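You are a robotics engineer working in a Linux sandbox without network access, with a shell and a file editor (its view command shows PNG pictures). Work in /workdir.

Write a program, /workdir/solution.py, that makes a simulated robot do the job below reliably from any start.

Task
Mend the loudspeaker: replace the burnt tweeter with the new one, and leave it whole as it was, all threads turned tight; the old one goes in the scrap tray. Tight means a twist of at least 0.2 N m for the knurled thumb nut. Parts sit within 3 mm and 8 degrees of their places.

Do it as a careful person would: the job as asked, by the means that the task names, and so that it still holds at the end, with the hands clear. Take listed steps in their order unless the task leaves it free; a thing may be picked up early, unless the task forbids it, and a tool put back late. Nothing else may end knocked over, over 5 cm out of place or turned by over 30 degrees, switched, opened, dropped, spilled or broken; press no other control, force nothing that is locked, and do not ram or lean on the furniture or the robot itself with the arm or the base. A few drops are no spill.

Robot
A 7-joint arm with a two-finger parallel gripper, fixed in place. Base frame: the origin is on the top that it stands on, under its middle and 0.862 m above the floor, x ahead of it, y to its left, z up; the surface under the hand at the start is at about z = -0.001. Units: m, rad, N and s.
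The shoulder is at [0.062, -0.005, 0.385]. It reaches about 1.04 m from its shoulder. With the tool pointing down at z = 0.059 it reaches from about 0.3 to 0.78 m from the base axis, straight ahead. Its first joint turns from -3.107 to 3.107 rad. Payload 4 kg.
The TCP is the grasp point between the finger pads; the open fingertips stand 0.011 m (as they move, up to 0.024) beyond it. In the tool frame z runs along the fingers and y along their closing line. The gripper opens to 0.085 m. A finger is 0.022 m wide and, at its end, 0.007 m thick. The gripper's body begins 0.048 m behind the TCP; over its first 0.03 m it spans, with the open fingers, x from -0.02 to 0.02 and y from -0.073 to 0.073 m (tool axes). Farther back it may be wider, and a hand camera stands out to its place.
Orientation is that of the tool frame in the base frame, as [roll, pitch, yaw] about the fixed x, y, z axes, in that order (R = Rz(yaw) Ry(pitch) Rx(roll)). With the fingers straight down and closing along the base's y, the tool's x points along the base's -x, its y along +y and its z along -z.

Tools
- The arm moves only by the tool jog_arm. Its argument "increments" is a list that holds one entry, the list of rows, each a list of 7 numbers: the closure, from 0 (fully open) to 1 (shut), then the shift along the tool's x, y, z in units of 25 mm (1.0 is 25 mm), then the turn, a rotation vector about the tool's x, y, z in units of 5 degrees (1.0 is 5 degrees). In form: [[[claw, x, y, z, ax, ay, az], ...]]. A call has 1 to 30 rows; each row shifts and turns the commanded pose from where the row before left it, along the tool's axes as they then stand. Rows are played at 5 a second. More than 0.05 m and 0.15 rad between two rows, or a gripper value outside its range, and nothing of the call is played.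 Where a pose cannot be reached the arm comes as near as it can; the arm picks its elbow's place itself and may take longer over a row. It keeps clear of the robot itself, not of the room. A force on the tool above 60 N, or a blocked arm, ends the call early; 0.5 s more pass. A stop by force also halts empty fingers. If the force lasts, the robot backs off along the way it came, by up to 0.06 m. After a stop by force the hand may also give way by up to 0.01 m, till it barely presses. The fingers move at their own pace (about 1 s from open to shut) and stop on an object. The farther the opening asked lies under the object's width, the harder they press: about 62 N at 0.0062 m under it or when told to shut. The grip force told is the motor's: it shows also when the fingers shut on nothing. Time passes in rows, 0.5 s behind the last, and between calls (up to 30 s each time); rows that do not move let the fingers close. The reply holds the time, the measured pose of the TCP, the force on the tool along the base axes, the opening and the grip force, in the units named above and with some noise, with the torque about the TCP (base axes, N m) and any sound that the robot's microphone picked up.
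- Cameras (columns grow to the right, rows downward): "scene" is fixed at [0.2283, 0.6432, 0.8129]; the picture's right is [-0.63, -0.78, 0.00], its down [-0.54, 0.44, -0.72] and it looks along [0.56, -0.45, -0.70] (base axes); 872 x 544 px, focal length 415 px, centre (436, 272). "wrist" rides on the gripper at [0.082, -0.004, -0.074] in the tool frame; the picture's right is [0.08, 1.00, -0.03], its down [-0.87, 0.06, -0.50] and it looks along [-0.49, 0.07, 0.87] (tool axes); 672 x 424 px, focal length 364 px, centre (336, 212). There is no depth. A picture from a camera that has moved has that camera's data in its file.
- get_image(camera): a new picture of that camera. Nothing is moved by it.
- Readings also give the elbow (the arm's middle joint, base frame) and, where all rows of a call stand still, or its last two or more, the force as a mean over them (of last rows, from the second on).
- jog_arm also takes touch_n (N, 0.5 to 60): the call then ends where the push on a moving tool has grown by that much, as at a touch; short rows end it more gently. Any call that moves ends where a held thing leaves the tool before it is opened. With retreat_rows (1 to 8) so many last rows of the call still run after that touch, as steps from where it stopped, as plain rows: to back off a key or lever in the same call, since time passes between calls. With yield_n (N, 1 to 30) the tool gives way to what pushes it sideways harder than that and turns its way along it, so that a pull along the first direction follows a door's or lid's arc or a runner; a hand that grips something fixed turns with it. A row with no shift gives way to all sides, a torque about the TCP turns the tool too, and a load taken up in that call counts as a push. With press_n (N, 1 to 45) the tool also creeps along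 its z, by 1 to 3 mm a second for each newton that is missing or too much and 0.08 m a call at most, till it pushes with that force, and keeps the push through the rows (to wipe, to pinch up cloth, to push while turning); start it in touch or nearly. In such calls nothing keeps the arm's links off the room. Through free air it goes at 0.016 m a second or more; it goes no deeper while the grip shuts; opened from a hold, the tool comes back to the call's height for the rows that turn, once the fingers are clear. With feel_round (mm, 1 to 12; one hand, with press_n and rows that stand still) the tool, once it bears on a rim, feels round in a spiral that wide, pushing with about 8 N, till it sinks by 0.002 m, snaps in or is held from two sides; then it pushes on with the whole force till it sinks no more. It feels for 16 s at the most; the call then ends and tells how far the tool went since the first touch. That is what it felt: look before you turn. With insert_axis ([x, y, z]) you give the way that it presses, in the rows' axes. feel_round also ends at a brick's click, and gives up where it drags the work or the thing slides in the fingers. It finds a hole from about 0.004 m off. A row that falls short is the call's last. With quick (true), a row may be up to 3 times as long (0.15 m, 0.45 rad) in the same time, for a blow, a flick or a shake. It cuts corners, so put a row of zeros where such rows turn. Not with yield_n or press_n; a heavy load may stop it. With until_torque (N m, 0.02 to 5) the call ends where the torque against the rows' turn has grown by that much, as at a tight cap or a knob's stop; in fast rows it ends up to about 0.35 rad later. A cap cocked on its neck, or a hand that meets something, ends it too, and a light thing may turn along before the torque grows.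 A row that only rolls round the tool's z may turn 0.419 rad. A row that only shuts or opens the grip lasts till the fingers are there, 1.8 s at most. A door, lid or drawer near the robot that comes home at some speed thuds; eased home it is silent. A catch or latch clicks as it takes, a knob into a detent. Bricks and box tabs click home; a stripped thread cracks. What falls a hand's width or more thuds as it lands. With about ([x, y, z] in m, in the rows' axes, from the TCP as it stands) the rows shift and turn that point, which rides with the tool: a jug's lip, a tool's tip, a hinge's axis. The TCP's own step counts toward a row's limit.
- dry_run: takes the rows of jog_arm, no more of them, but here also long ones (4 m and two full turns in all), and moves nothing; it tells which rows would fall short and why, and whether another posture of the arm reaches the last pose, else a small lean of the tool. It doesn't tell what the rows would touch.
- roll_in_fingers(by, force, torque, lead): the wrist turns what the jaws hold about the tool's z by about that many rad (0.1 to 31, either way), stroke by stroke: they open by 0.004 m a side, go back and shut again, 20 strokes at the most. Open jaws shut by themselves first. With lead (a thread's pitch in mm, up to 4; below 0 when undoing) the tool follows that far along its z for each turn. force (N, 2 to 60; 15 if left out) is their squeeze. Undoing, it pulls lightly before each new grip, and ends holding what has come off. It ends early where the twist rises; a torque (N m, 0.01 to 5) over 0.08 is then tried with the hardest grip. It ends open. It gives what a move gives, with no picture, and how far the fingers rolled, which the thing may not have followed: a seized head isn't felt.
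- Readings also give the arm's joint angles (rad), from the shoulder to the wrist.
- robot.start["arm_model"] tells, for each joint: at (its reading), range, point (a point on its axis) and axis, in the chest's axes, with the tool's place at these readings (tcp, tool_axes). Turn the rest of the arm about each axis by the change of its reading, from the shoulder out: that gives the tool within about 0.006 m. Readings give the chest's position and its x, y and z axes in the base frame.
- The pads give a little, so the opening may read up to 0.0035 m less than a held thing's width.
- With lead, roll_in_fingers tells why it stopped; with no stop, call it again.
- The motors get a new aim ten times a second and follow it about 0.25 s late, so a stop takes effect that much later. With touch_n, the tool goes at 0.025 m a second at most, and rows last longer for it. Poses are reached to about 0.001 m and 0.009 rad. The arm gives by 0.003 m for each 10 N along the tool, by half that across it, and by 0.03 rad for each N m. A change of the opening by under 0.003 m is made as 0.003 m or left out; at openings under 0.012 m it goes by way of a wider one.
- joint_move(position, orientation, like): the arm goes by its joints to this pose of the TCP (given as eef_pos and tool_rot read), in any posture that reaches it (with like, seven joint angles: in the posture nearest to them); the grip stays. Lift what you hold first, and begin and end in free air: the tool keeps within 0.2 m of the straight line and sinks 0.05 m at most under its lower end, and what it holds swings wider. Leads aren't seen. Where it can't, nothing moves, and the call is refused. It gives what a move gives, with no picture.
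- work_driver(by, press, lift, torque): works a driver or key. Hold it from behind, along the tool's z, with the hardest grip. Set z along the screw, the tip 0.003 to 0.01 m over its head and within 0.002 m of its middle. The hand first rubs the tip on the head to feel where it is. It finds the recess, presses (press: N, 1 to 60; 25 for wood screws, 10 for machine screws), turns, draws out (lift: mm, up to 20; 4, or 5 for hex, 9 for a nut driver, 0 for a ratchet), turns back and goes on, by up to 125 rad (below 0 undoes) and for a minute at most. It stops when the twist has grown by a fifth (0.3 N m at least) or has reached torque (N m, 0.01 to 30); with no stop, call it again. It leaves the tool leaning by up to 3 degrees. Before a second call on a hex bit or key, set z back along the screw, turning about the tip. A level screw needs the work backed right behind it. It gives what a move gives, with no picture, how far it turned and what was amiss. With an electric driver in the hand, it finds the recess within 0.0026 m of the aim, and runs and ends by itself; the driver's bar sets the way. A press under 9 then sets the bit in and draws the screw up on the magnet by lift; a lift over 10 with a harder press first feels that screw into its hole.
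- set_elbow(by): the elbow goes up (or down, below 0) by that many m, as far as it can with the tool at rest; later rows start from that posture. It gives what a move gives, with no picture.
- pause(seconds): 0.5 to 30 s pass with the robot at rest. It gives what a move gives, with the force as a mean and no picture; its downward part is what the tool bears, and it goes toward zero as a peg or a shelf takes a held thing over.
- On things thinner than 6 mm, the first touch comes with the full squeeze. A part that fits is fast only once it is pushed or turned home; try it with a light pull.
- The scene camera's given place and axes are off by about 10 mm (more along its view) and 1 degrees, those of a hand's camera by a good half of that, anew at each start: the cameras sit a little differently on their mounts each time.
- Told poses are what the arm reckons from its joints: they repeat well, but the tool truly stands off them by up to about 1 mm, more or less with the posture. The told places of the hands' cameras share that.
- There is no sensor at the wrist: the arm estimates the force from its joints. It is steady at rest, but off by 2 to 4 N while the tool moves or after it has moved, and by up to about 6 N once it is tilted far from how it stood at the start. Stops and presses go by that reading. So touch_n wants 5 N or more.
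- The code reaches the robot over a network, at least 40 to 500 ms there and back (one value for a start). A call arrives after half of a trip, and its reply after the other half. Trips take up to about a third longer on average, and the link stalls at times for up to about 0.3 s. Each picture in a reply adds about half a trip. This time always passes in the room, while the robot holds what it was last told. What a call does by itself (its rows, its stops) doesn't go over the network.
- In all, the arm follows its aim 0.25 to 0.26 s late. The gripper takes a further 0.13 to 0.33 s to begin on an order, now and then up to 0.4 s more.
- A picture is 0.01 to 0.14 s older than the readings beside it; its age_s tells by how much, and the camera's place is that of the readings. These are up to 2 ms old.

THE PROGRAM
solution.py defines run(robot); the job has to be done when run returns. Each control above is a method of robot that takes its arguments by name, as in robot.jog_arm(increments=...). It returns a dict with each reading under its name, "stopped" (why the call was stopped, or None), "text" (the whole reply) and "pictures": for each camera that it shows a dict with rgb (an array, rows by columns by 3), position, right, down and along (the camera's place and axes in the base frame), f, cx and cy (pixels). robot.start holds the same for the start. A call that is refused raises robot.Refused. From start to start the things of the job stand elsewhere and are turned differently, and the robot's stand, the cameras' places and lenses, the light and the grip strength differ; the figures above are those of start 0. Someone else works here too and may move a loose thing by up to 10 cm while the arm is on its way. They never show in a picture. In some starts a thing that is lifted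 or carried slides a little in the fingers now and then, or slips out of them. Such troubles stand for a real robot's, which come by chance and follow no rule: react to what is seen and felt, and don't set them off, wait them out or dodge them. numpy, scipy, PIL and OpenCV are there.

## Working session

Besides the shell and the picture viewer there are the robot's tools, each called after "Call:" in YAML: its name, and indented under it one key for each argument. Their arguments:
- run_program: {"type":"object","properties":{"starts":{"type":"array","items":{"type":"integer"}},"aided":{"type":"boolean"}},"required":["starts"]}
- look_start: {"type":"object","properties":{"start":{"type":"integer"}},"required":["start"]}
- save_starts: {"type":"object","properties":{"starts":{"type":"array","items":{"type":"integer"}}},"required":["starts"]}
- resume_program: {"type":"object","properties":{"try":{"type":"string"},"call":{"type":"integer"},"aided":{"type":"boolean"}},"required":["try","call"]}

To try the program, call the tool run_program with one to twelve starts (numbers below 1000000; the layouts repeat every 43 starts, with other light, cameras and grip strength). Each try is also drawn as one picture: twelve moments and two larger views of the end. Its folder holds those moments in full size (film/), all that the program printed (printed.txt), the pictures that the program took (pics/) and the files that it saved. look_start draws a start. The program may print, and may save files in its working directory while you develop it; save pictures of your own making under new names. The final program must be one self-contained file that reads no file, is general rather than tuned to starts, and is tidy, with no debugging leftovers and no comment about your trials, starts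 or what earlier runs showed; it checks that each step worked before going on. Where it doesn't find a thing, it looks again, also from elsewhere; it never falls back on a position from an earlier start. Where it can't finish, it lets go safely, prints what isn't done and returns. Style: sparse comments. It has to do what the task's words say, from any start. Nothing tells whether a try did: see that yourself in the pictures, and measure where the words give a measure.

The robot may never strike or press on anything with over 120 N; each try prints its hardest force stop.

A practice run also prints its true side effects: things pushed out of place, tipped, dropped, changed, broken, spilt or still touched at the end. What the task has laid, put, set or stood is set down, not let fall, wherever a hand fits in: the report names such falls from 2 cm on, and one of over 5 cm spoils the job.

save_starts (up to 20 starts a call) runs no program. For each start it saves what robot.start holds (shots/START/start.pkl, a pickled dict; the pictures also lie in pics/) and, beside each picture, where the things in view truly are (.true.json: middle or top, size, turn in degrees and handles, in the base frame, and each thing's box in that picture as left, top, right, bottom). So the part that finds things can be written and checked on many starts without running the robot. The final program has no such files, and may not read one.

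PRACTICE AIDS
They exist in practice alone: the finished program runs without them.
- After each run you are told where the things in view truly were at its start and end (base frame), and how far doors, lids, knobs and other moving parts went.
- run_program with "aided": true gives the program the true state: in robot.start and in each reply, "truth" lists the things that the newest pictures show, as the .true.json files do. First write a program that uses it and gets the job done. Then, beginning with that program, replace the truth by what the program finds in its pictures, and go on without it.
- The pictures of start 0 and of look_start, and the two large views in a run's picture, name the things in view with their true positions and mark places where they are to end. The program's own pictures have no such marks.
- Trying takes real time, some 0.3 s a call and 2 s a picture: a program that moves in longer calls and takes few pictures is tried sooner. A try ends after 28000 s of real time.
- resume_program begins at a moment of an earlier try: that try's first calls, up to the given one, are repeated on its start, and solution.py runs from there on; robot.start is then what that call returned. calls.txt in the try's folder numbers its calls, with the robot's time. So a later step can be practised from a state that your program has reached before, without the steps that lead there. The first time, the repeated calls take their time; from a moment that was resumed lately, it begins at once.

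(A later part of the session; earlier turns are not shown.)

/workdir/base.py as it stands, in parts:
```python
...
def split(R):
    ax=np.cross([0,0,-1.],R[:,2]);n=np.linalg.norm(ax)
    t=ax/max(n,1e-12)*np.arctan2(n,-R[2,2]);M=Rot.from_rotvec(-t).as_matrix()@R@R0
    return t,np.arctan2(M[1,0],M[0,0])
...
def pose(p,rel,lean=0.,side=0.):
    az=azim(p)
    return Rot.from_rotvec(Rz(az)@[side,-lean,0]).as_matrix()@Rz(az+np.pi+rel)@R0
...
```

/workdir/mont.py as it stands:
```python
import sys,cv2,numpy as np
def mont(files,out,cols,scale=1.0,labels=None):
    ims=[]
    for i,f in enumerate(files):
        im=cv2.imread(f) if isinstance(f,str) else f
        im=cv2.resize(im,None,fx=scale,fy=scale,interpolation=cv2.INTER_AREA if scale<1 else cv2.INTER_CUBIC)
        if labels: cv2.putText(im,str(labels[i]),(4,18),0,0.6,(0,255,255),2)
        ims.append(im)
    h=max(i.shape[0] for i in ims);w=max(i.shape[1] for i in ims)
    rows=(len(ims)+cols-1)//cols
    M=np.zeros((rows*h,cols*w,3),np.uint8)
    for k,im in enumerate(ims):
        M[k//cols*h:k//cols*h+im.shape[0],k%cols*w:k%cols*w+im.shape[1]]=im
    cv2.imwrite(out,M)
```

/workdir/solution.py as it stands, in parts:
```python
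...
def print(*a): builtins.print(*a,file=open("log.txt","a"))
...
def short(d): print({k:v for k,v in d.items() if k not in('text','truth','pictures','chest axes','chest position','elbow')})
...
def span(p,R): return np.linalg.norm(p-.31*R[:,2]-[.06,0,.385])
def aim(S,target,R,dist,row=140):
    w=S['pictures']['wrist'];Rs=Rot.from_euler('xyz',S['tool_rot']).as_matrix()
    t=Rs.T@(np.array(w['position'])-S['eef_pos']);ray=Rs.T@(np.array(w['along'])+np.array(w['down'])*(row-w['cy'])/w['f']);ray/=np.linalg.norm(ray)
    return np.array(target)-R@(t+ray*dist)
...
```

View /workdir/view/a.png

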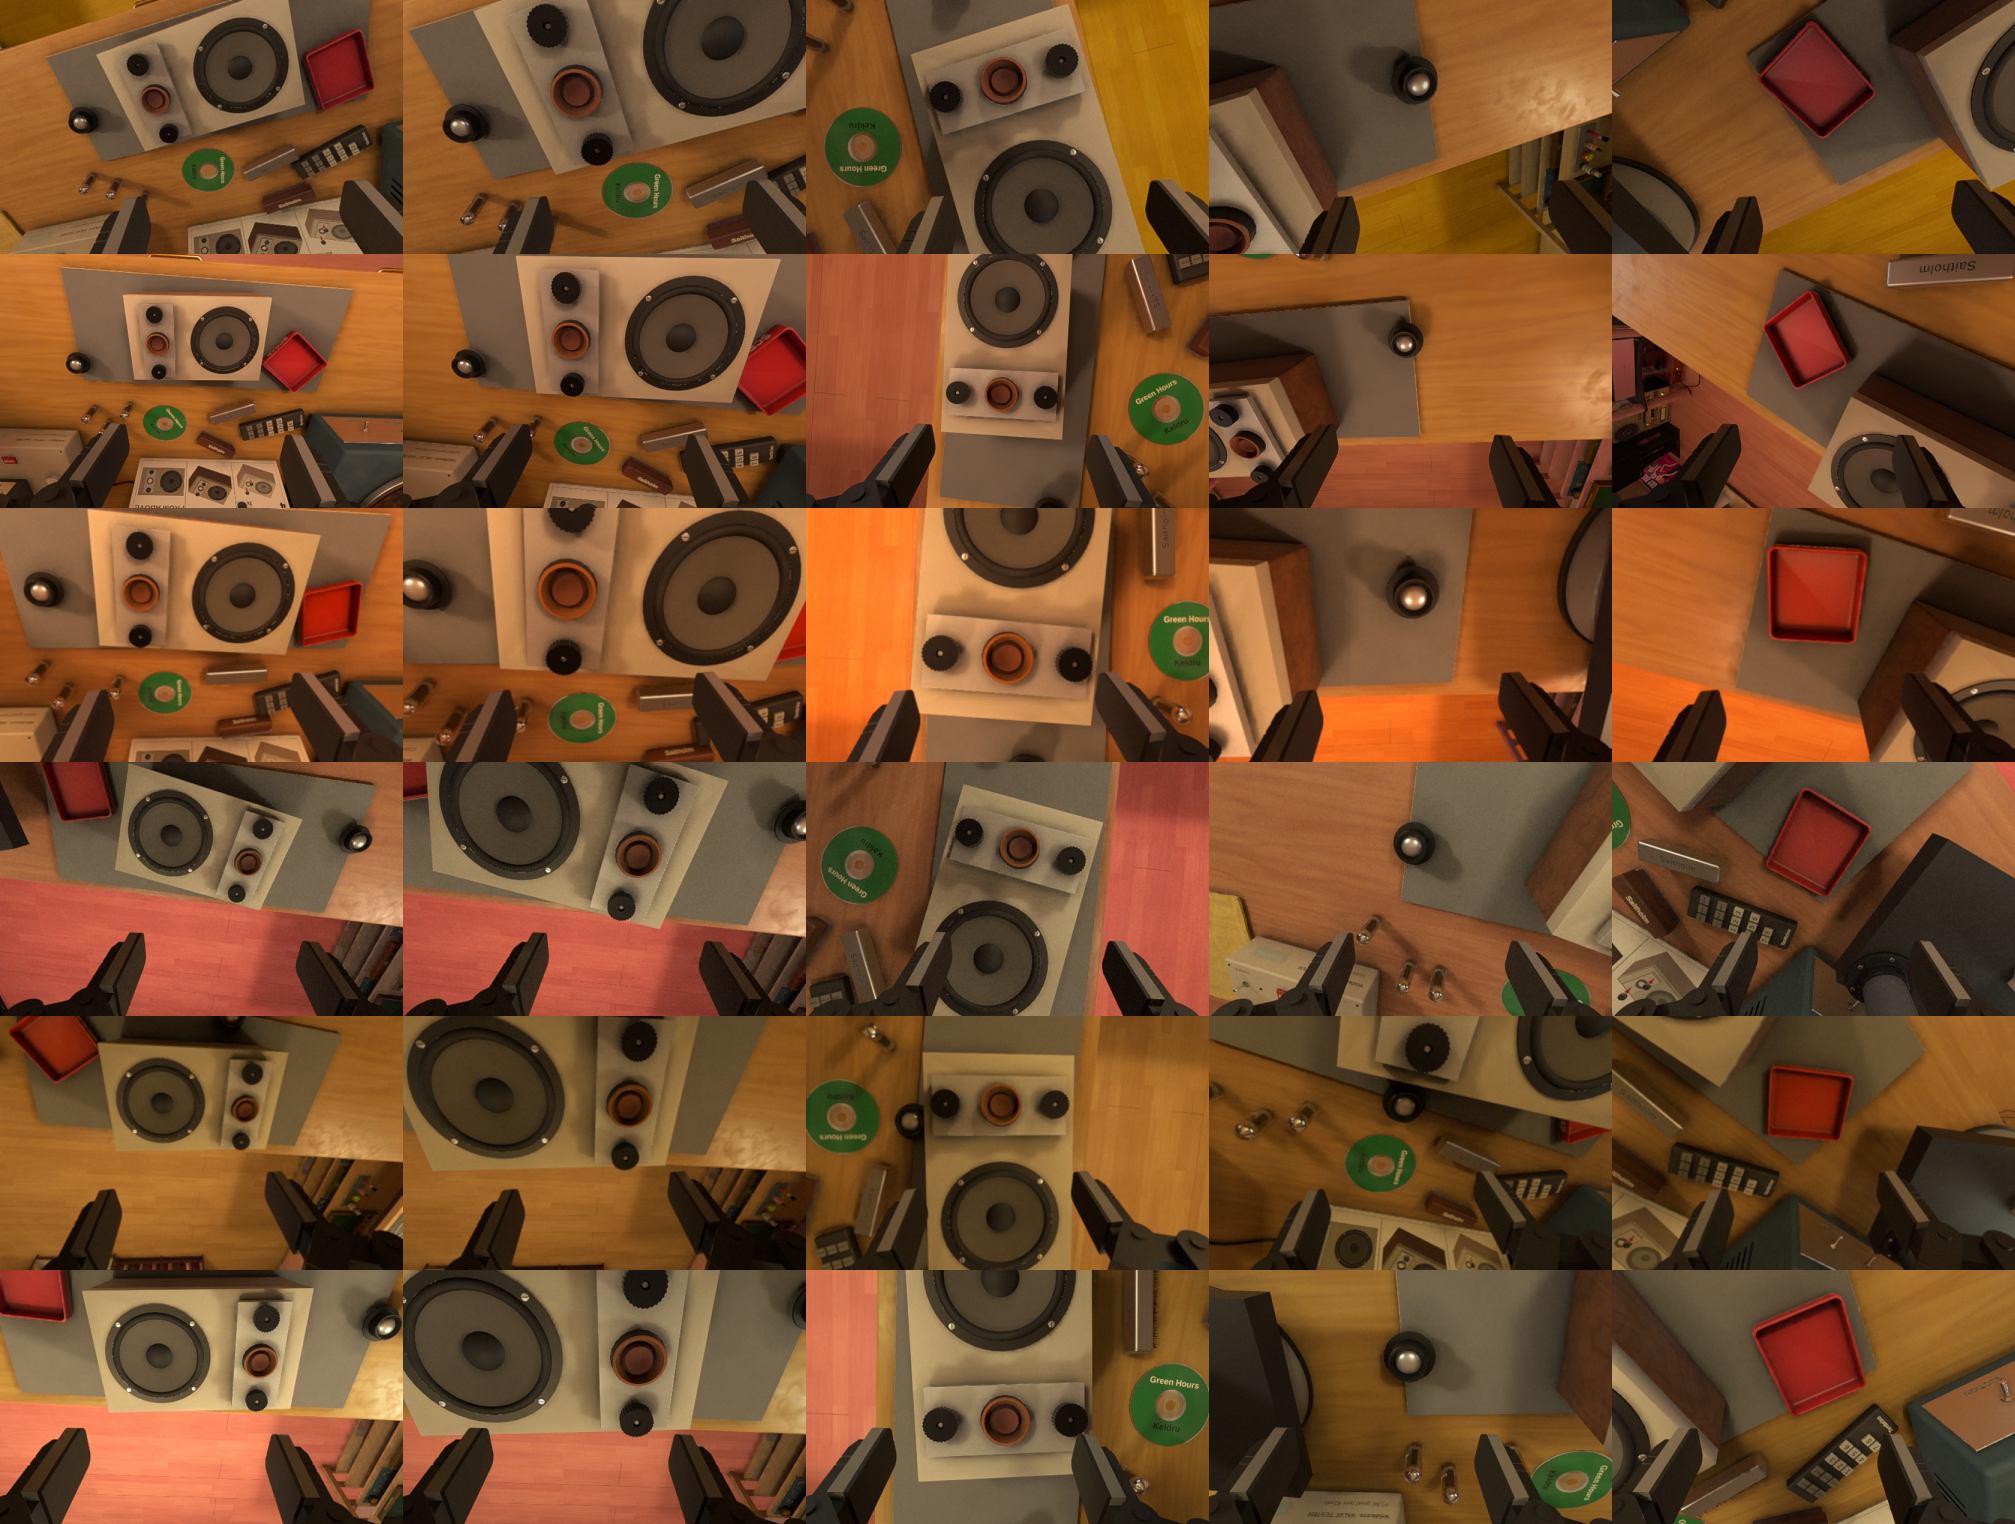

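```bash
cd /workdir; mkdir -p src; cat > src/a_core.py <<'E'
import cv2
import numpy as np
from scipy import ndimage
from scipy.optimize import least_squares
from scipy.spatial.transform import Rotation

UP = np.array([0.0, 0.0, 1.0])
DOWN = np.diag([-1.0, 1.0, -1.0])


def rot(vector):
    return cv2.Rodrigues(np.asarray(vector, float))[0]


def rotvec(matrix):
    return Rotation.from_matrix(matrix).as_rotvec()


def rot_z(angle):
    return rot([0.0, 0.0, angle])


def wrap(angle, period=2 * np.pi):
    return (angle + period / 2) % period - period / 2


def norm(vector):
    return float(np.linalg.norm(vector))


def unit(vectors):
    return vectors / np.maximum(np.linalg.norm(vectors, axis=-1, keepdims=True), 1e-12)


def swing(a, b):
    """The shortest rotation vector that takes direction a to direction b."""
    axis = np.cross(a, b)
    return unit(axis) * np.arctan2(norm(axis), np.dot(a, b))


class Pose:
    def __init__(self, p=(0, 0, 0), R=None):
        self.p = np.array(p, float)
        self.R = np.eye(3) if R is None else np.array(R, float)

    def __call__(self, points):
        return np.asarray(points, float) @ self.R.T + self.p

    def __mul__(self, other):
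        return Pose(self(other.p), self.R @ other.R)

    def inv(self):
        return Pose(-self.R.T @ self.p, self.R.T)

    def moved(self, shift):
        return Pose(self.p + shift, self.R)

    def at_height(self, z):
        return Pose([self.p[0], self.p[1], z], self.R)

    @property
    def yaw(self):
        return float(np.arctan2(self.R[1, 0] - self.R[0, 1], self.R[0, 0] + self.R[1, 1]))

    @property
    def tilt(self):
        return float(np.arccos(np.clip(self.R[2, 2], -1, 1)))


def six(values):
    return Pose(values[:3], rot(values[3:6]))


class View:
    """A picture with its camera; mount corrects the told camera pose."""

    def __init__(self, picture, mount=None):
        self.rgb = np.asarray(picture["rgb"], np.float32)
        self.f = picture["f"]
        self.centre = np.array([picture["cx"], picture["cy"]]) - 0.5
        axes = np.array([picture["right"], picture["down"], picture["along"]]).T
        self.told = Pose(picture["position"], Rotation.from_matrix(axes).as_matrix())
        self.camera = self.told * (mount or Pose())
        self.smooth = cv2.GaussianBlur(self.rgb, (0, 0), 0.8)
        self.free = np.ones(self.rgb.shape[:2], np.uint8)

    def project(self, points, camera=None):
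        local = (camera or self.camera).inv()(points)
        return self.centre + self.f * local[..., :2] / np.maximum(local[..., 2:], 1e-3)

    def on_plane(self, pixels, z):
        flat = (np.asarray(pixels, float) - self.centre) / self.f
        rays = np.concatenate([flat, np.ones_like(flat[..., :1])], -1) @ self.camera.R.T
        return self.camera.p + rays * (z - self.camera.p[2]) / rays[..., 2:]

    def sample(self, image, pixels):
        grid = np.clip(pixels, -1e4, 1e4).astype(np.float32)
        return cv2.remap(image, grid, None, cv2.INTER_LINEAR, borderMode=cv2.BORDER_REPLICATE)

    def sees(self, pixels):
        grid = np.clip(pixels, -1e4, 1e4).astype(np.float32)
        return cv2.remap(self.free, grid, None, cv2.INTER_NEAREST) > 0

    def hide(self, points, mask=None):
        hull = cv2.convexHull(np.clip(self.project(points), -5e3, 5e3).astype(np.int32))
        cv2.fillConvexPoly(self.free if mask is None else mask, hull, 0)
E
cat > meas.py <<'E'
exec(open('src/a_core.py').read())
import pickle,glob,sys
from mont import mont
np.set_printoptions(precision=2,suppress=True,linewidth=220)
def thing(d,k): return [t for t in d['truth'] if k in t['name']]
def circle(c,r,n=48):
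    a=np.arange(n)*2*np.pi/n; o=np.c_[np.cos(a),np.sin(a),0*a]
    return np.array(c)+r*o,o
def seg(a,b,o,n=16):
    t=np.linspace(.06,.94,n)[:,None]
    return np.array(a)*(1-t)+np.array(b)*t,np.tile(o,(n,1))
names='x y z yaw wx wr wh x0 x1 hw ny nr n0 n1 rr rz rx ry ca cr'.split()
def model(q):
    x,y,z,yaw,wx,wr,wh,x0,x1,hw,ny,nr,n0,n1,rr,rz,rx,ry,cz,cr=q
    P=Pose([x,y,z],rot_z(yaw));L=[]
    def add(po,pol,side): L.append((P(po[0]),po[1]@P.R.T,np.full(len(po[0]),pol),np.full(len(po[0]),side)))
    add(circle([wx,0,0],wr,80),1,1);add(circle([wx,0,wh],wr,80),1,-1)
    for sg in (1,-1):
        add(circle([0,sg*ny,n0],nr),1,1);add(circle([0,sg*ny,n1],nr),1,-1)
        add(seg([.04,sg*hw,0],[x1,sg*hw,0],[0,sg,0]),0,-1)
    add(seg([x0,hw,0],[x0,-hw,0],[-1,0,0]),0,-1);add(seg([x1,hw,0],[x1,-hw,0],[1,0,0]),0,-1)
    add(circle([rx,ry,rz],rr),2,0)
    return [np.concatenate(z) for z in zip(*L)]
def find(v,cam,m,reach):
    P,O,pol,side=m
    face=np.sum((cam.p-P)*O,1)
    T=np.cross(O,UP);uv=v.project(P,cam);t=unit(v.project(P+T*1e-4,cam)-uv);n=np.c_[t[:,1],-t[:,0]]
    n*=np.sign(np.sum(n*(v.project(P+O*1e-4,cam)-uv),1))[:,None]
    s=np.arange(-reach-1,reach+1.01,.5);g=uv[:,None]+s[None,:,None]*n[:,None]
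    prof=v.sample(v.smooth,g);d=prof[:,2:]-prof[:,:-2];s=s[1:-1]
    e=np.where(pol[:,None]==1,d.mean(2),np.where(pol[:,None]==2,d[...,2]-d[...,0],np.linalg.norm(d,axis=2)/1.7))
    k=np.argmax((e*np.exp(-.5*(s/reach)**2))[:,1:-1],1)+1;i=np.arange(len(k))
    a,b,c=e[i,k-1],e[i,k],e[i,k+1]
    off=s[k]+.5*np.clip(.5*(a-c)/np.minimum(a-2*b+c,-1e-6),-1,1)
    ok=(b>2)&(side*face>=0)&v.sees(g).all(1)
    return np.flatnonzero(ok),(uv+off[:,None]*n)[ok],n[ok]
ims=[]
for d in sorted(glob.glob('runs/00[78]_start*')):
    S=pickle.load(open(d+'/start.pkl','rb'));V=[View(pickle.load(open(f'{d}/v{k}.pkl','rb'))['pictures']['wrist']) for k in range(5)]
    c=thing(S,'cabinet')[0];o=thing(S,'burnt')[0];s=c['size'][0]/.24;k=c['size'][2]/.133;N=thing(S,'nut')
    mid=np.mean([n['centre'] for n in N],0)
    q=np.array([*mid[:2],c['foot_top_z'][0]+.109*k,np.radians(c['yaw']+180),.115*s,.057*s,.003*k,-.052*s,.188*s,.075*s,.049*s,.0128*s,.012*k,.026*k,.018*s,.022*k,0,0,0,0]);q0=q.copy()
    x=np.r_[q,np.zeros(8)];nq=len(q)
    def proj(v,P,x):
        uv=v.project(P,v.told*six(x[nq:]))-v.centre
        return v.centre+uv*(1+x[-2]+x[-1]*np.sum(uv**2,1,keepdims=True)/v.f**2)
    free=float(sys.argv[1])
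    for reach in (25,18,12,8,5,3,3,2):
        m=model(x[:nq]);F=[find(v,v.told*six(x[nq:]),m,reach) for v in V]
        sig=np.r_[.02,.02,.02,.2,np.full(nq-4,.0005 if reach>10 else .005),.01,.01,.01,.03,.03,.03,free,free]
        def res(x):
            P=model(x[:nq])[0]
            return np.concatenate([np.sum((proj(v,P[i],x)-uv)*n,1) for v,(i,uv,n) in zip(V,F)]+[(x-np.r_[q0,np.zeros(8)])/sig])
        r=least_squares(res,x,loss='cauchy',f_scale=max(.4,reach/6),x_scale=sig);x=r.x
    sc=np.array([s,s,k,s,s,s,s,s,k,k,s,k,1,1])
    print(d[-7:],'%.2f'%np.median(abs(r.fun)),(x-np.r_[q0,np.zeros(8)])[:3]*1e3,'top %.1f'%(1e3*(x[2]+x[13]-np.mean([n['foot_top_z'][1] for n in N]))),np.round(x[4:18]/sc*1e3,1),np.round(x[nq:]*1e3,1))
    for j in (1,2):
        im=V[j].rgb[...,::-1].astype(np.uint8).copy()
        for p in proj(V[j],model(x[:nq])[0][F[j][0]],x): cv2.circle(im,tuple(int(round(a)) for a in p),1,(0,255,0),-1)
        ims.append(im)
print(names[4:18])
mont(ims[:4],'view/a.png',2)
E
python3 meas.py 1e-6; python3 meas.py .05
```

```text
start23 0.28 [ 1.3  -1.31 -0.09] top -1.3 [116.3  61.    2.  -51.9 188.3  75.1  49.1  12.6  15.   25.3  18.7  20.6  -0.1  -0. ] [-3.   0.7 -9.6 -7.1 -0.2 17.2 -0.   0. ]
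start28 0.25 [ 0.05 -0.54  1.09] top -0.5 [116.3  60.9   1.6 -51.8 188.5  75.   49.1  12.6  14.5  24.4  18.7  20.   -0.1   0.2] [ 5.8 -2.7 -8.3  2.5  7.2 -4.  -0.  -0. ]
_start3 0.22 [-0.06  0.08  0.92] top -0.6 [115.1  60.4   1.7 -51.3 186.4  74.2  48.5  12.5  15.   25.1  18.5  19.9  -0.1  -0.1] [ -4.8  -2.4   7.5 -13.1   0.3  -0.4   0.   -0. ]
start31 0.21 [-0.48 -0.42  1.85] top 0.2 [115.4  60.6   1.8 -51.6 187.   74.4  48.7  12.7  15.3  24.8  18.5  20.5  -0.1   0.2] [ 5.  -1.3 -8.1  1.9 -6.2 -6.9 -0.   0. ]
_start4 0.15 [ 0.76 -0.34  0.71] top -0.7 [115.7  60.6   2.2 -51.7 187.6  74.7  48.9  12.6  14.8  24.6  18.7  20.3  -0.    0.1] [ 6.3 -2.5 -1.2  6.2 -1.9 13.3  0.  -0. ]
_start6 0.20 [0.14 0.13 1.64] top -0.5 [116.1  60.7   2.1 -52.  188.4  75.   49.   12.6  14.8  24.8  18.7  20.4  -0.1   0.1] [-3.4 -0.1 -2.6 -0.8  4.   3.5 -0.   0. ]
['wx', 'wr', 'wh', 'x0', 'x1', 'hw', 'ny', 'nr', 'n0', 'n1', 'rr', 'rz', 'rx', 'ry']
start23 0.25 [ 1.37 -1.27 -0.22] top -1.4 [116.7  61.2   2.  -52.1 189.1  75.3  49.2  12.6  15.   25.3  18.7  20.7  -0.1   0. ] [-2.9  0.9 -8.8 -6.5 -1.4 19.8 -5.8 -1. ]
start28 0.21 [ 0.08 -0.59  1.14] top -0.3 [116.5  61.1   1.4 -51.9 188.9  75.1  49.   12.5  14.5  24.5  18.7  20.1  -0.1   0.2] [ 5.9 -2.7 -6.7  2.6  6.3 -1.3 -7.7  0.6]
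_start3 0.20 [-0.16  0.16  1.18] top -0.6 [114.4  60.    1.7 -50.9 185.3  73.8  48.4  12.5  14.7  24.7  18.4  19.6  -0.1  -0.1] [ -4.5  -2.7   6.5 -14.2  -1.9   4.4  10.7  -3.6]
start31 0.20 [-0.46 -0.34  1.77] top 0.2 [115.6  60.7   1.9 -51.7 187.3  74.5  48.8  12.7  15.3  24.9  18.6  20.5  -0.1   0.2] [ 5.1 -1.3 -8.2  1.9 -6.6 -6.4 -1.8  2.2]
_start4 0.16 [ 0.9  -0.32  0.96] top -0.6 [115.1  60.3   2.3 -51.3 186.5  74.4  48.7  12.5  14.7  24.5  18.6  20.3  -0.    0.1] [ 6.5 -2.3 -2.2  7.  -3.1 14.3  9.7  0.1]
_start6 0.19 [0.1  0.13 1.61] top -0.5 [116.2  60.8   2.2 -52.  188.6  75.1  49.1  12.6  14.8  24.8  18.7  20.5  -0.1   0.1] [-3.4 -0.  -2.7 -0.8  4.2  3.6 -0.8  1.4]
['wx', 'wr', 'wh', 'x0', 'x1', 'hw', 'ny', 'nr', 'n0', 'n1', 'rr', 'rz', 'rx', 'ry']
```

View /workdir/view/a.png

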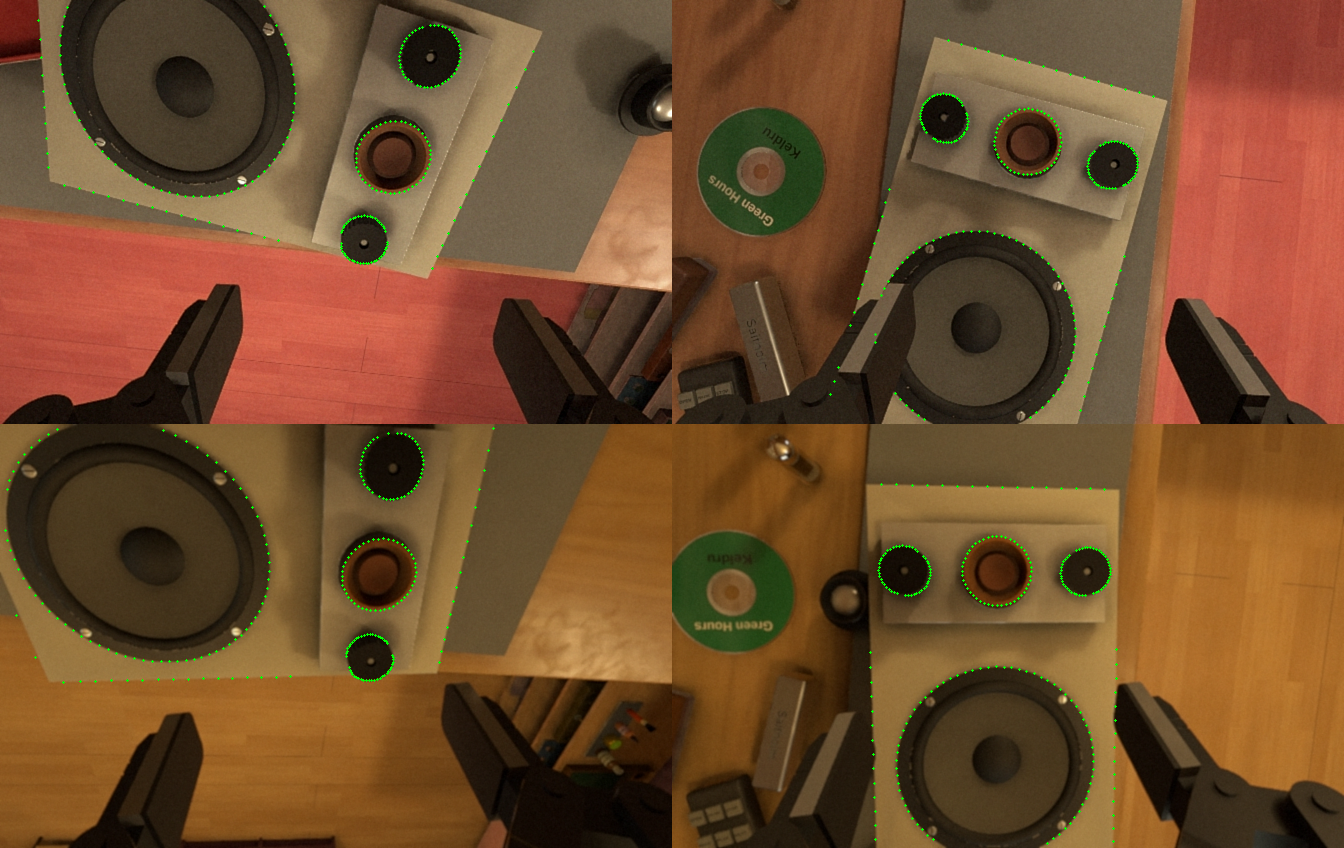

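```bash
cd /workdir; cat > src/b_hand.py <<'E'


class Trouble(Exception):
    """A step did not work as planned."""


def fingertip(width):
    """How far the fingertips stand beyond the TCP at this opening."""
    return float(np.sqrt(0.057**2 - (width / 2 - 0.0063) ** 2) - 0.033)


class Hand:
    """Moves the arm. A twist of 0 puts the wrist mid-range, its camera facing the base."""

    def __init__(self, robot):
        self.robot = robot
        start = robot.start
        joints = np.array(start["arm_model"]["point"]) + start["chest position"]
        self.shoulder = np.array([joints[0, 0], joints[0, 1], joints[1, 2]])
        self.length = norm(joints[5] - start["chest position"] - start["arm_model"]["tcp"])
        self.span = (0.26, norm(joints[3] - joints[1]) + norm(joints[5] - joints[3]) - 0.013)
        self.claw = 0.0
        self.note(start)
        self.aim = self.tool

    def note(self, reply):
        self.tool = Pose(reply["eef_pos"], Rotation.from_euler("xyz", reply["tool_rot"]).as_matrix())
        self.width = reply["gripper_width"]
        self.force = np.array(reply.get("mean force", reply["ft_force"]))
        self.torque = np.array(reply["wrist_torque"])
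        self.joints = reply["joint angles"]
        self.stopped = reply["stopped"]
        self.short = any(key.startswith("out of reach") for key in reply)
        self.reply = reply
        return reply

    def bearing(self, p):
        return float(np.arctan2(p[1] - self.shoulder[1], p[0] - self.shoulder[0]))

    def facing(self, p, twist, lean=0.0):
        """Fingers down over p, their tips leaning away from the base."""
        turn = rot_z(self.bearing(p))
        return turn @ rot([0, -lean, 0]) @ rot_z(np.pi + twist) @ DOWN

    def split(self, pose):
        tilt = swing(-UP, pose.R[:, 2])
        yaw = Pose(R=rot(-tilt) @ pose.R @ DOWN).yaw
        return tilt, wrap(yaw - self.bearing(pose.p) - np.pi)

    def twist(self, pose=None):
        return self.split(pose or self.aim)[1]

    def slack(self, pose):
        """How far the wrist is inside the arm's reach."""
        distance = norm(pose([0, 0, -self.length]) - self.shoulder)
        return min(distance - self.span[0], self.span[1] - distance)

    def between(self, a, b, step, turn):
        (tilt_a, twist_a), (tilt_b, twist_b) = self.split(a), self.split(b)
        if a is self.aim:
            twist_a = self.joints[6] + wrap(twist_a - self.joints[6])
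        yaw = self.bearing(a.p) + np.pi + twist_a
        spin = wrap(self.bearing(b.p) - self.bearing(a.p)) + twist_b - twist_a
        count = int(np.ceil(max(norm(b.p - a.p) / step, np.hypot(spin, norm(tilt_b - tilt_a)) / turn, 1)))
        return [
            Pose(a.p + (b.p - a.p) * t, rot(tilt_a + (tilt_b - tilt_a) * t) @ rot_z(yaw + spin * t) @ DOWN)
            for t in np.arange(1, count + 1) / count
        ]

    def play(self, poses, **options):
        """Runs through the poses; False if the arm was stopped or fell short."""
        for first in range(0, len(poses), 30):
            chain = [self.aim] + poses[first : first + 30]
            steps = [a.inv() * b for a, b in zip(chain, chain[1:])]
            rows = [np.r_[self.claw, s.p / 0.025, np.degrees(rotvec(s.R)) / 5].round(6).tolist() for s in steps]
            self.note(self.robot.jog_arm(increments=[rows], **options))
            if self.stopped or self.short:
                self.aim = self.tool
                return False
            self.aim = chain[-1]
        return True

    def go(self, *targets, step=0.04, turn=0.135, **options):
        poses, last = [], self.aim
        for target in targets:
            poses += self.between(last, target, step, turn)
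            last = target
        return self.play(poses, **options)

    def settle(self, target, within=0.0004, tries=4):
        """Works off what the joints' friction left over, in free air."""
        for _ in range(tries):
            miss = self.aim.inv() * self.tool
            if norm((self.tool.p - target.p)[:2]) < within and norm(rotvec(target.R.T @ self.tool.R)) < 0.008:
                break
            self.aim = self.aim * Pose(0.6 * miss.p, rot(0.6 * rotvec(miss.R)))
            self.go(target)

    def jaws(self, opening):
        self.claw = float(np.clip(1 - opening / 0.085, 0, 1))
        self.play([self.aim])
        return self.width

    def rest(self, rows=2):
        self.play([self.aim] * rows)
        return self.force
E
cat > src/c_fit.py <<'E'


ANY, DARK, WARM = range(3)


def circle(centre, radius, kind=DARK, side=0, count=48):
    """Edge points as rows of place, outward normal, kind of edge, and the side (1 near, -1 far) it shows on."""
    angle = np.arange(count) * 2 * np.pi / count
    out = np.c_[np.cos(angle), np.sin(angle), np.zeros(count)]
    return np.c_[centre + radius * out, out, np.full(count, kind), np.full(count, side)]


def drum(x, y, radius, low, high, kind=DARK, count=48):
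    return np.r_[circle([x, y, low], radius, kind, 1, count), circle([x, y, high], radius, kind, -1, count)]


def rectangle(x0, x1, y0, y1, z, kind=ANY, side=0, pitch=0.005):
    corners = np.array([[x0, y0, z], [x1, y0, z], [x1, y1, z], [x0, y1, z]])
    rows = []
    for a, b, count in zip(corners, np.roll(corners, -1, 0), (20, 20, 20, 20)):
        places = a + (b - a) * np.linspace(0.05, 0.95, count)[:, None]
        rows.append(np.c_[places, np.tile([*np.cross(unit(b - a), UP), kind, side], (count, 1))])
    return np.concatenate(rows)


def placed(pose, edges):
    """Edge rows in the base frame, with their tangents appended."""
    out = edges[:, 3:6]
    return np.c_[pose(edges[:, :3]), out @ pose.R.T, edges[:, 6:8], np.cross(out, UP) @ pose.R.T]


def find_edges(view, camera, edges, reach):
    """For each model edge in sight, the picture's edge across it: indices, pixels, normals, and how many were sought."""
    points, out, kind, side, tangent = edges[:, :3], edges[:, 3:6], edges[:, 6:7], edges[:, 7], edges[:, 8:]
    pixels = view.project(points, camera)
    normal = unit(view.project(points + 1e-4 * tangent, camera) - pixels) @ [[0, -1], [1, 0]]
    normal *= np.sign(np.sum(normal * (view.project(points + 1e-4 * out, camera) - pixels), 1))[:, None]
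    along = np.arange(-reach - 1, reach + 1.01, 0.5)
    grid = pixels[:, None] + along[None, :, None] * normal[:, None]
    profile = 22 * np.sqrt(view.sample(view.smooth, grid) + 4)
    change, along = profile[:, 2:] - profile[:, :-2], along[1:-1]
    strength = np.select(
        [kind == DARK, kind == WARM],
        [change.mean(2), change[..., 2] - change[..., 0]],
        np.linalg.norm(change, axis=2) / np.sqrt(3),
    )
    best = 1 + np.argmax((strength * np.exp(-0.5 * (along / reach) ** 2))[:, 1:-1], 1)
    before, peak, after = (strength[np.arange(len(best)), best + shift] for shift in (-1, 0, 1))
    offset = along[best] + 0.5 * np.clip(0.5 * (before - after) / np.minimum(before - 2 * peak + after, -1e-6), -1, 1)
    sought = (side * np.sum((camera.p - points) * out, 1) >= 0) & view.sees(grid).all(1)
    found = sought & (peak > 2.5)
    return np.flatnonzero(found), (pixels + offset[:, None] * normal)[found], normal[found], int(sought.sum())


def fit(views, model, spread, reaches, mount=None):
    """Fits model(x) to the pictures' edges from x = 0; gives x and the share of the edges that agree."""
    spread = np.array(spread, float)
    x = np.zeros(len(spread))

    def camera(view, x):
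        return view.told * mount(x) if mount else view.camera

    def misses(x, found):
        points = model(x)[:, :3]
        parts = [
            np.sum((view.project(points[index], camera(view, x)) - pixels) * normal, 1)
            for view, (index, pixels, normal, _) in zip(views, found)
        ]
        return np.concatenate(parts + [x / spread])

    for reach in reaches:
        edges = model(x)
        found = [find_edges(view, camera(view, x), edges, reach) for view in views]
        x = least_squares(
            misses, x, args=(found,), loss="cauchy", f_scale=max(0.5, reach / 6), x_scale=spread, max_nfev=8
        ).x
    found = [find_edges(view, camera(view, x), model(x), 4) for view in views]
    agree = np.sum(np.abs(misses(x, found)[: -len(x)]) < 1.2)
    return x, agree / max(sum(entry[3] for entry in found), 20)
E
cat > dbg.py <<'E'

import builtins, pickle
np.set_printoptions(precision=4,suppress=True,linewidth=200)
def log(*a):
    with open('log.txt','a') as f: builtins.print(*a,file=f)
def thing(d,k): return [t for t in d.get('truth',[]) if k in t['name']]
class Spy:
    def __init__(s,r):
        s.r=r; s.start=r.start; s.Refused=r.Refused; s.n=0; s.last=r.start; pickle.dump(r.start,open('start.pkl','wb'))
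    def __getattr__(s,name):
        def call(**k):
            d=getattr(s.r,name)(**k); s.n+=1
            if name=='get_image':
                s.img=d
                pickle.dump({**d,'state':{k:v for k,v in s.last.items() if k not in('pictures','truth')}},open('p%03d.pkl'%s.n,'wb'))
                log(s.n,'PIC',' | '.join(f"{t['name'][:5]} {t['centre']} {t['yaw']:.0f} {t['tilt']}" for t in d.get('truth',[]) if any(k in t['name'] for k in ('nut','tweeter','cabinet'))))
            elif 'eef_pos' in d:
                s.last=d
                ex={a:b for a,b in d.items() if a not in('text','truth','pictures','chest axes','chest position','elbow','clock','eef_pos','tool_rot','ft_force','wrist_torque','gripper_width','gripper_force','joint angles','stopped','mean force',"joints allow a turn about the tool's z of")}
                log(s.n,d['clock'],name[:4],len(k['increments'][0]) if 'increments' in k else '',' '.join(f'{a[:5]}={b}' for a,b in k.items() if a!='increments'),d['eef_pos'],'F',d.get('mean force',d['ft_force']),'Tz',d['wrist_torque'][2],'w',d['gripper_width'],d['gripper_force'],'j3/7',d['joint angles'][2],d['joint angles'][6],(d['stopped'] or '')[:70],ex or '')
            return d
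        return call
E
cat > exp1.py <<'E'

def run(robot):
    robot=Spy(robot); S=robot.start; h=Hand(robot)
    mount=Pose()
    def snap(): return View(robot.get_image(camera='wrist')['pictures']['wrist'],mount)
    eye=h.tool.inv()*View(S['pictures']['wrist']).told
    def look(target,twist,dist,lean=0.,down=-.19):
        for dl in (0,.1,-.1,.2,-.2,.3,-.3,.4,.5,.6,.7):
            R=h.facing(target,twist,lean+dl);P=Pose(target-R@eye(unit(np.array([0,down,1]))*dist),R)
            if h.slack(P)>.01: break
        h.go(P);return snap()
    c=thing(S,'cabinet')[0];o=thing(S,'burnt')[0];s=c['size'][0]/.24;k=c['size'][2]/.133;zb=c['foot_top_z'][0]
    C0=Pose([*o['centre'][:2],zb+.11*k],rot_z(np.radians(c['yaw']+180)))
    def model(x):
        a=s*(1+x[4]);b=k*(1+x[5])
        return placed(C0*six([*x[:3],0,0,x[3]]),np.r_[drum(.116*a,0,.0608*a,0,.002*b,count=80),drum(0,.049*a,.0126*a,.015*b,.025*b),drum(0,-.049*a,.0126*a,.015*b,.025*b),rectangle(-.052*a,.188*a,-.075*a,.075*a,0,side=-1),circle([0,0,.0204*b],.0187*a,WARM)])
    sg=np.sign(h.joints[6]); h.go(h.aim.at_height(.39))
    mid=C0([.03,0,.01])
    V=[look(mid,sg*1.57,.3),look(mid,sg*1.57,.19),look(mid,0,.21,.45,-.05),look(mid,0,.21,-.25,-.1),look(mid,-sg*1.57,.19)]
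    x,q=fit(V,model,[.02,.02,.02,.2,.05,.02,.01,.01,.01,.03,.03,.03],(25,18,12,8,5,3,2),lambda x:six(x[6:]));log(x,q)
    mount=six(x[6:]);C=C0*six([*x[:3],0,0,x[3]]);s*=1+x[4]
    tw=-sg*np.pi/2+wrap(C.yaw-h.bearing(C.p),np.pi);R=h.facing(C.p,tw)
    zn=.0165*k+fingertip(.026)
    parks=[]
    for side in (1,-1):
        p=C([0,side*.049*s,zn]); T=lambda t,dz=0:Pose(p+[0,0,dz],h.facing(p,t))
        h.claw=1-(.026*s+.008)/.085
        h.go(T(1.1,.025));snap();h.go(T(-2.0,.025),turn=.135);h.settle(T(-2.,.025));snap()
        h.go(T(-2.),step=.005,touch_n=8);snap()
        z=0
        for n in range(14):
            h.jaws(0); 
            h.go(T(2.,z),turn=.41)
            if n>=4:
                f0=h.rest(); h.go(T(2.,z+.004),step=.002); f1=h.rest(); snap()
                log('pull',f1-f0,h.tool.p[2]-p[2]-z)
                if h.tool.p[2]-p[2]-z>.0025 and f1[2]-f0[2]>-5: break
                h.go(T(2.,z))
            h.jaws(.026*s+.007); z+=.0004
            h.go(T(2.,z),T(-2.,z),turn=.41)
        h.go(T(2.,.022),step=.004,touch_n=10);snap()
        P=Pose(C([.052*s,side*.056*s,zn-.011*k]),h.facing(C.p,wrap(C.yaw-h.bearing(C.p),np.pi)))
        h.go(P.at_height(h.aim.p[2]));snap();h.go(P.moved([0,0,.005]));h.go(P.moved([0,0,-.004]),step=.001,touch_n=5);parks.append(h.tool);snap()
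        h.jaws(.04);h.go(P.moved([0,0,.04]));snap()
    h.claw=0;look(C.p,0,.15,.5,-.05);look(C.p,tw,.15)
    G=Pose(C([0,0,.0045*k+fingertip(.056*s)]),R)
    h.claw=1-.07/.085;h.go(G.moved([0,0,.03]));h.settle(G.moved([0,0,.03]));snap();h.go(G,step=.005,touch_n=8);h.jaws(0);snap();G=h.tool
    h.go(G.moved([0,0,.03]),step=.004,touch_n=12);snap()
    B=Pose([.395,-.0,zb+.0015+fingertip(.056*s)],R).moved([0.01,-.055,0])
    h.go(B.at_height(h.aim.p[2]));snap();h.go(B.moved([0,0,.008]));h.go(B.moved([0,0,-.004]),step=.001,touch_n=5);B=h.tool;h.jaws(.075);h.go(B.moved([0,0,.04]));snap();h.go(B.at_height(.19));snap()
    h.claw=0;look(C.p,0,.15,.5,-.05);look(C.p,0,.15)
    tray=np.array(thing(S,'tray')[0]['top']);RL=h.facing(tray,0,.4)
    def grasp(top): return Pose(top-UP*.009*k-RL[:,2]*fingertip(.038),RL)
    g=grasp(C([0,0,.021*k]));h.claw=1-.055/.085
    h.go(g.moved([0,0,.03]));snap();h.go(g,step=.005,touch_n=8);h.jaws(0);h.go(g.moved([0,0,.035]),step=.004,touch_n=15);snap()
    t=grasp(tray+[0,0,.036*k]);h.go(t.at_height(h.aim.p[2]));snap();h.go(t.moved([0,0,.01]));h.go(t.moved([0,0,-.005]),step=.0015,touch_n=6);h.jaws(.055);h.go(t.at_height(.19));snap()
    h.claw=0;look(C.p,0,.15,.5,-.05);look(C.p,0,.15);look(C.p,tw,.15)
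    new=np.array(thing(robot.img,'new tw')[0]['centre'])
    N=Pose(new+[0,0,.004*k+fingertip(.038)],R);h.claw=1-.06/.085
    h.go(N.at_height(.19));snap();h.go(N.moved([0,0,.03]));snap();h.go(N,step=.005,touch_n=8);h.jaws(0);snap();h.go(N.at_height(.19));snap()
    h.go(Pose(C([0,0,.007*k+fingertip(.038)+.03]),R));snap()
E
cat src/a_core.py src/b_hand.py src/c_fit.py dbg.py exp1.py > solution.py
```

```text
(no output)
```

Call:
run_program:
  starts: [0]
  aided: true

```text
start 0: the program ran to its end; ended at 331 s after 212 calls; force stops 0; side effects: ls tweeter is still touched; picture: runs/008_start0/film.png
truly, at the start (base frame, m): bookshelf loudspeaker cabinet middle [0.596, 0.007, 0.075], turned -172.0 degrees; new tweeter middle [0.356, 0.046, 0.026], turned -67.0 degrees; tweeter clamp bracket middle [0.528, -0.003, 0.126], turned -172.0 degrees; knurled thumb nut middle [0.521, 0.045, 0.137], turned -22.0 degrees; knurled thumb nut middle [0.535, -0.052, 0.137], turned -158.0 degrees; burnt tweeter middle [0.528, -0.003, 0.122], turned -172.0 degrees; scrap tray top [0.849, 0.001, 0.012], turned -75.0 degrees; power valve middle [0.451, -0.208, 0.032], turned -113.0 degrees; compact disc middle [0.594, -0.165, -0.001], turned -72.0 degrees; power valve middle [0.333, -0.158, 0.032], turned -85.0 degrees; repair board middle [0.614, 0.051, 0.003], turned -175.0 degrees; carbon record brush middle [0.742, -0.157, 0.018], turned 39.0 degrees; loudspeaker leaflet middle [0.695, -0.391, 0.158], turned -175.0 degrees; velvet record pad middle [0.719, -0.271, 0.018], turned -14.0 degrees; remote stop key middle [0.785, -0.186, 0.02], slid to -0.0 (shut 0.0, open 0.002); remote pause key middle [0.792, -0.203, 0.02], slid to -0.0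 (shut 0.0, open 0.002)
truly, at the end (base frame, m): bookshelf loudspeaker cabinet middle [0.63, 0.0, 0.075], turned -169.0 degrees; new tweeter middle [0.527, -0.002, 0.152], turned -67.0 degrees; tweeter clamp bracket middle [0.405, -0.056, 0.012], turned -172.0 degrees; knurled thumb nut middle [0.603, 0.052, 0.126], turned 133.0 degrees; knurled thumb nut middle [0.624, -0.058, 0.126], turned 138.0 degrees; burnt tweeter middle [0.564, -0.013, 0.122], turned -168.0 degrees; scrap tray top [0.849, 0.001, 0.012], turned -75.0 degrees; repair board middle [0.614, 0.051, 0.003], turned -175.0 degrees; compact disc middle [0.594, -0.165, -0.001], turned -72.0 degrees; power valve middle [0.451, -0.208, 0.032], turned -113.0 degrees; power valve middle [0.333, -0.158, 0.032], turned -85.0 degrees; carbon record brush middle [0.742, -0.157, 0.018], turned 39.0 degrees; work bench middle drawer middle [0.555, -0.048, -0.14], slid to 0.0 (shut 0.0, open 0.387); remote stop key middle [0.785, -0.186, 0.02], slid to -0.0 (shut 0.0, open 0.002); scrap tray middle [0.849, 0.001, 0.02], turned -75.0 degrees; velvet record pad middle [0.719, -0.271, 0.018], turned -14.0 degrees
truly, parts that move: remote stop key slides from 0 (shut) to 2 (open) mm: -0 at the start, -0 to -0 on the way, -0 at the end; remote pause key slides from 0 (shut) to 2 (open) mm: -0 at the start, -0 to -0 on the way, -0 at the end; remote next key slides from 0 (shut) to 2 (open) mm: -0 at the start, -0 to -0 on the way, -0 at the end; work bench middle drawer slides from 0 (shut) to 387 (open) mm: 0 at the start, 0 to 0 on the way, 0 at the end; valve tester test key slides from 0 (shut) to 2 (open) mm: -0 at the start, -0 to -0 on the way, -0 at the end; record washer suction lips slides from 0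 (shut) to 3 (open) mm: -0 at the start, -0 to -0 on the way, -0 at the end; record washer suction arm turns from 0 (shut) to 54 (open) degrees: 0 at the start, 0 to 0 on the way, 0 at the end; remote track six key slides from 0 (shut) to 2 (open) mm: -0 at the start, -0 to -0 on the way, -0 at the end
```

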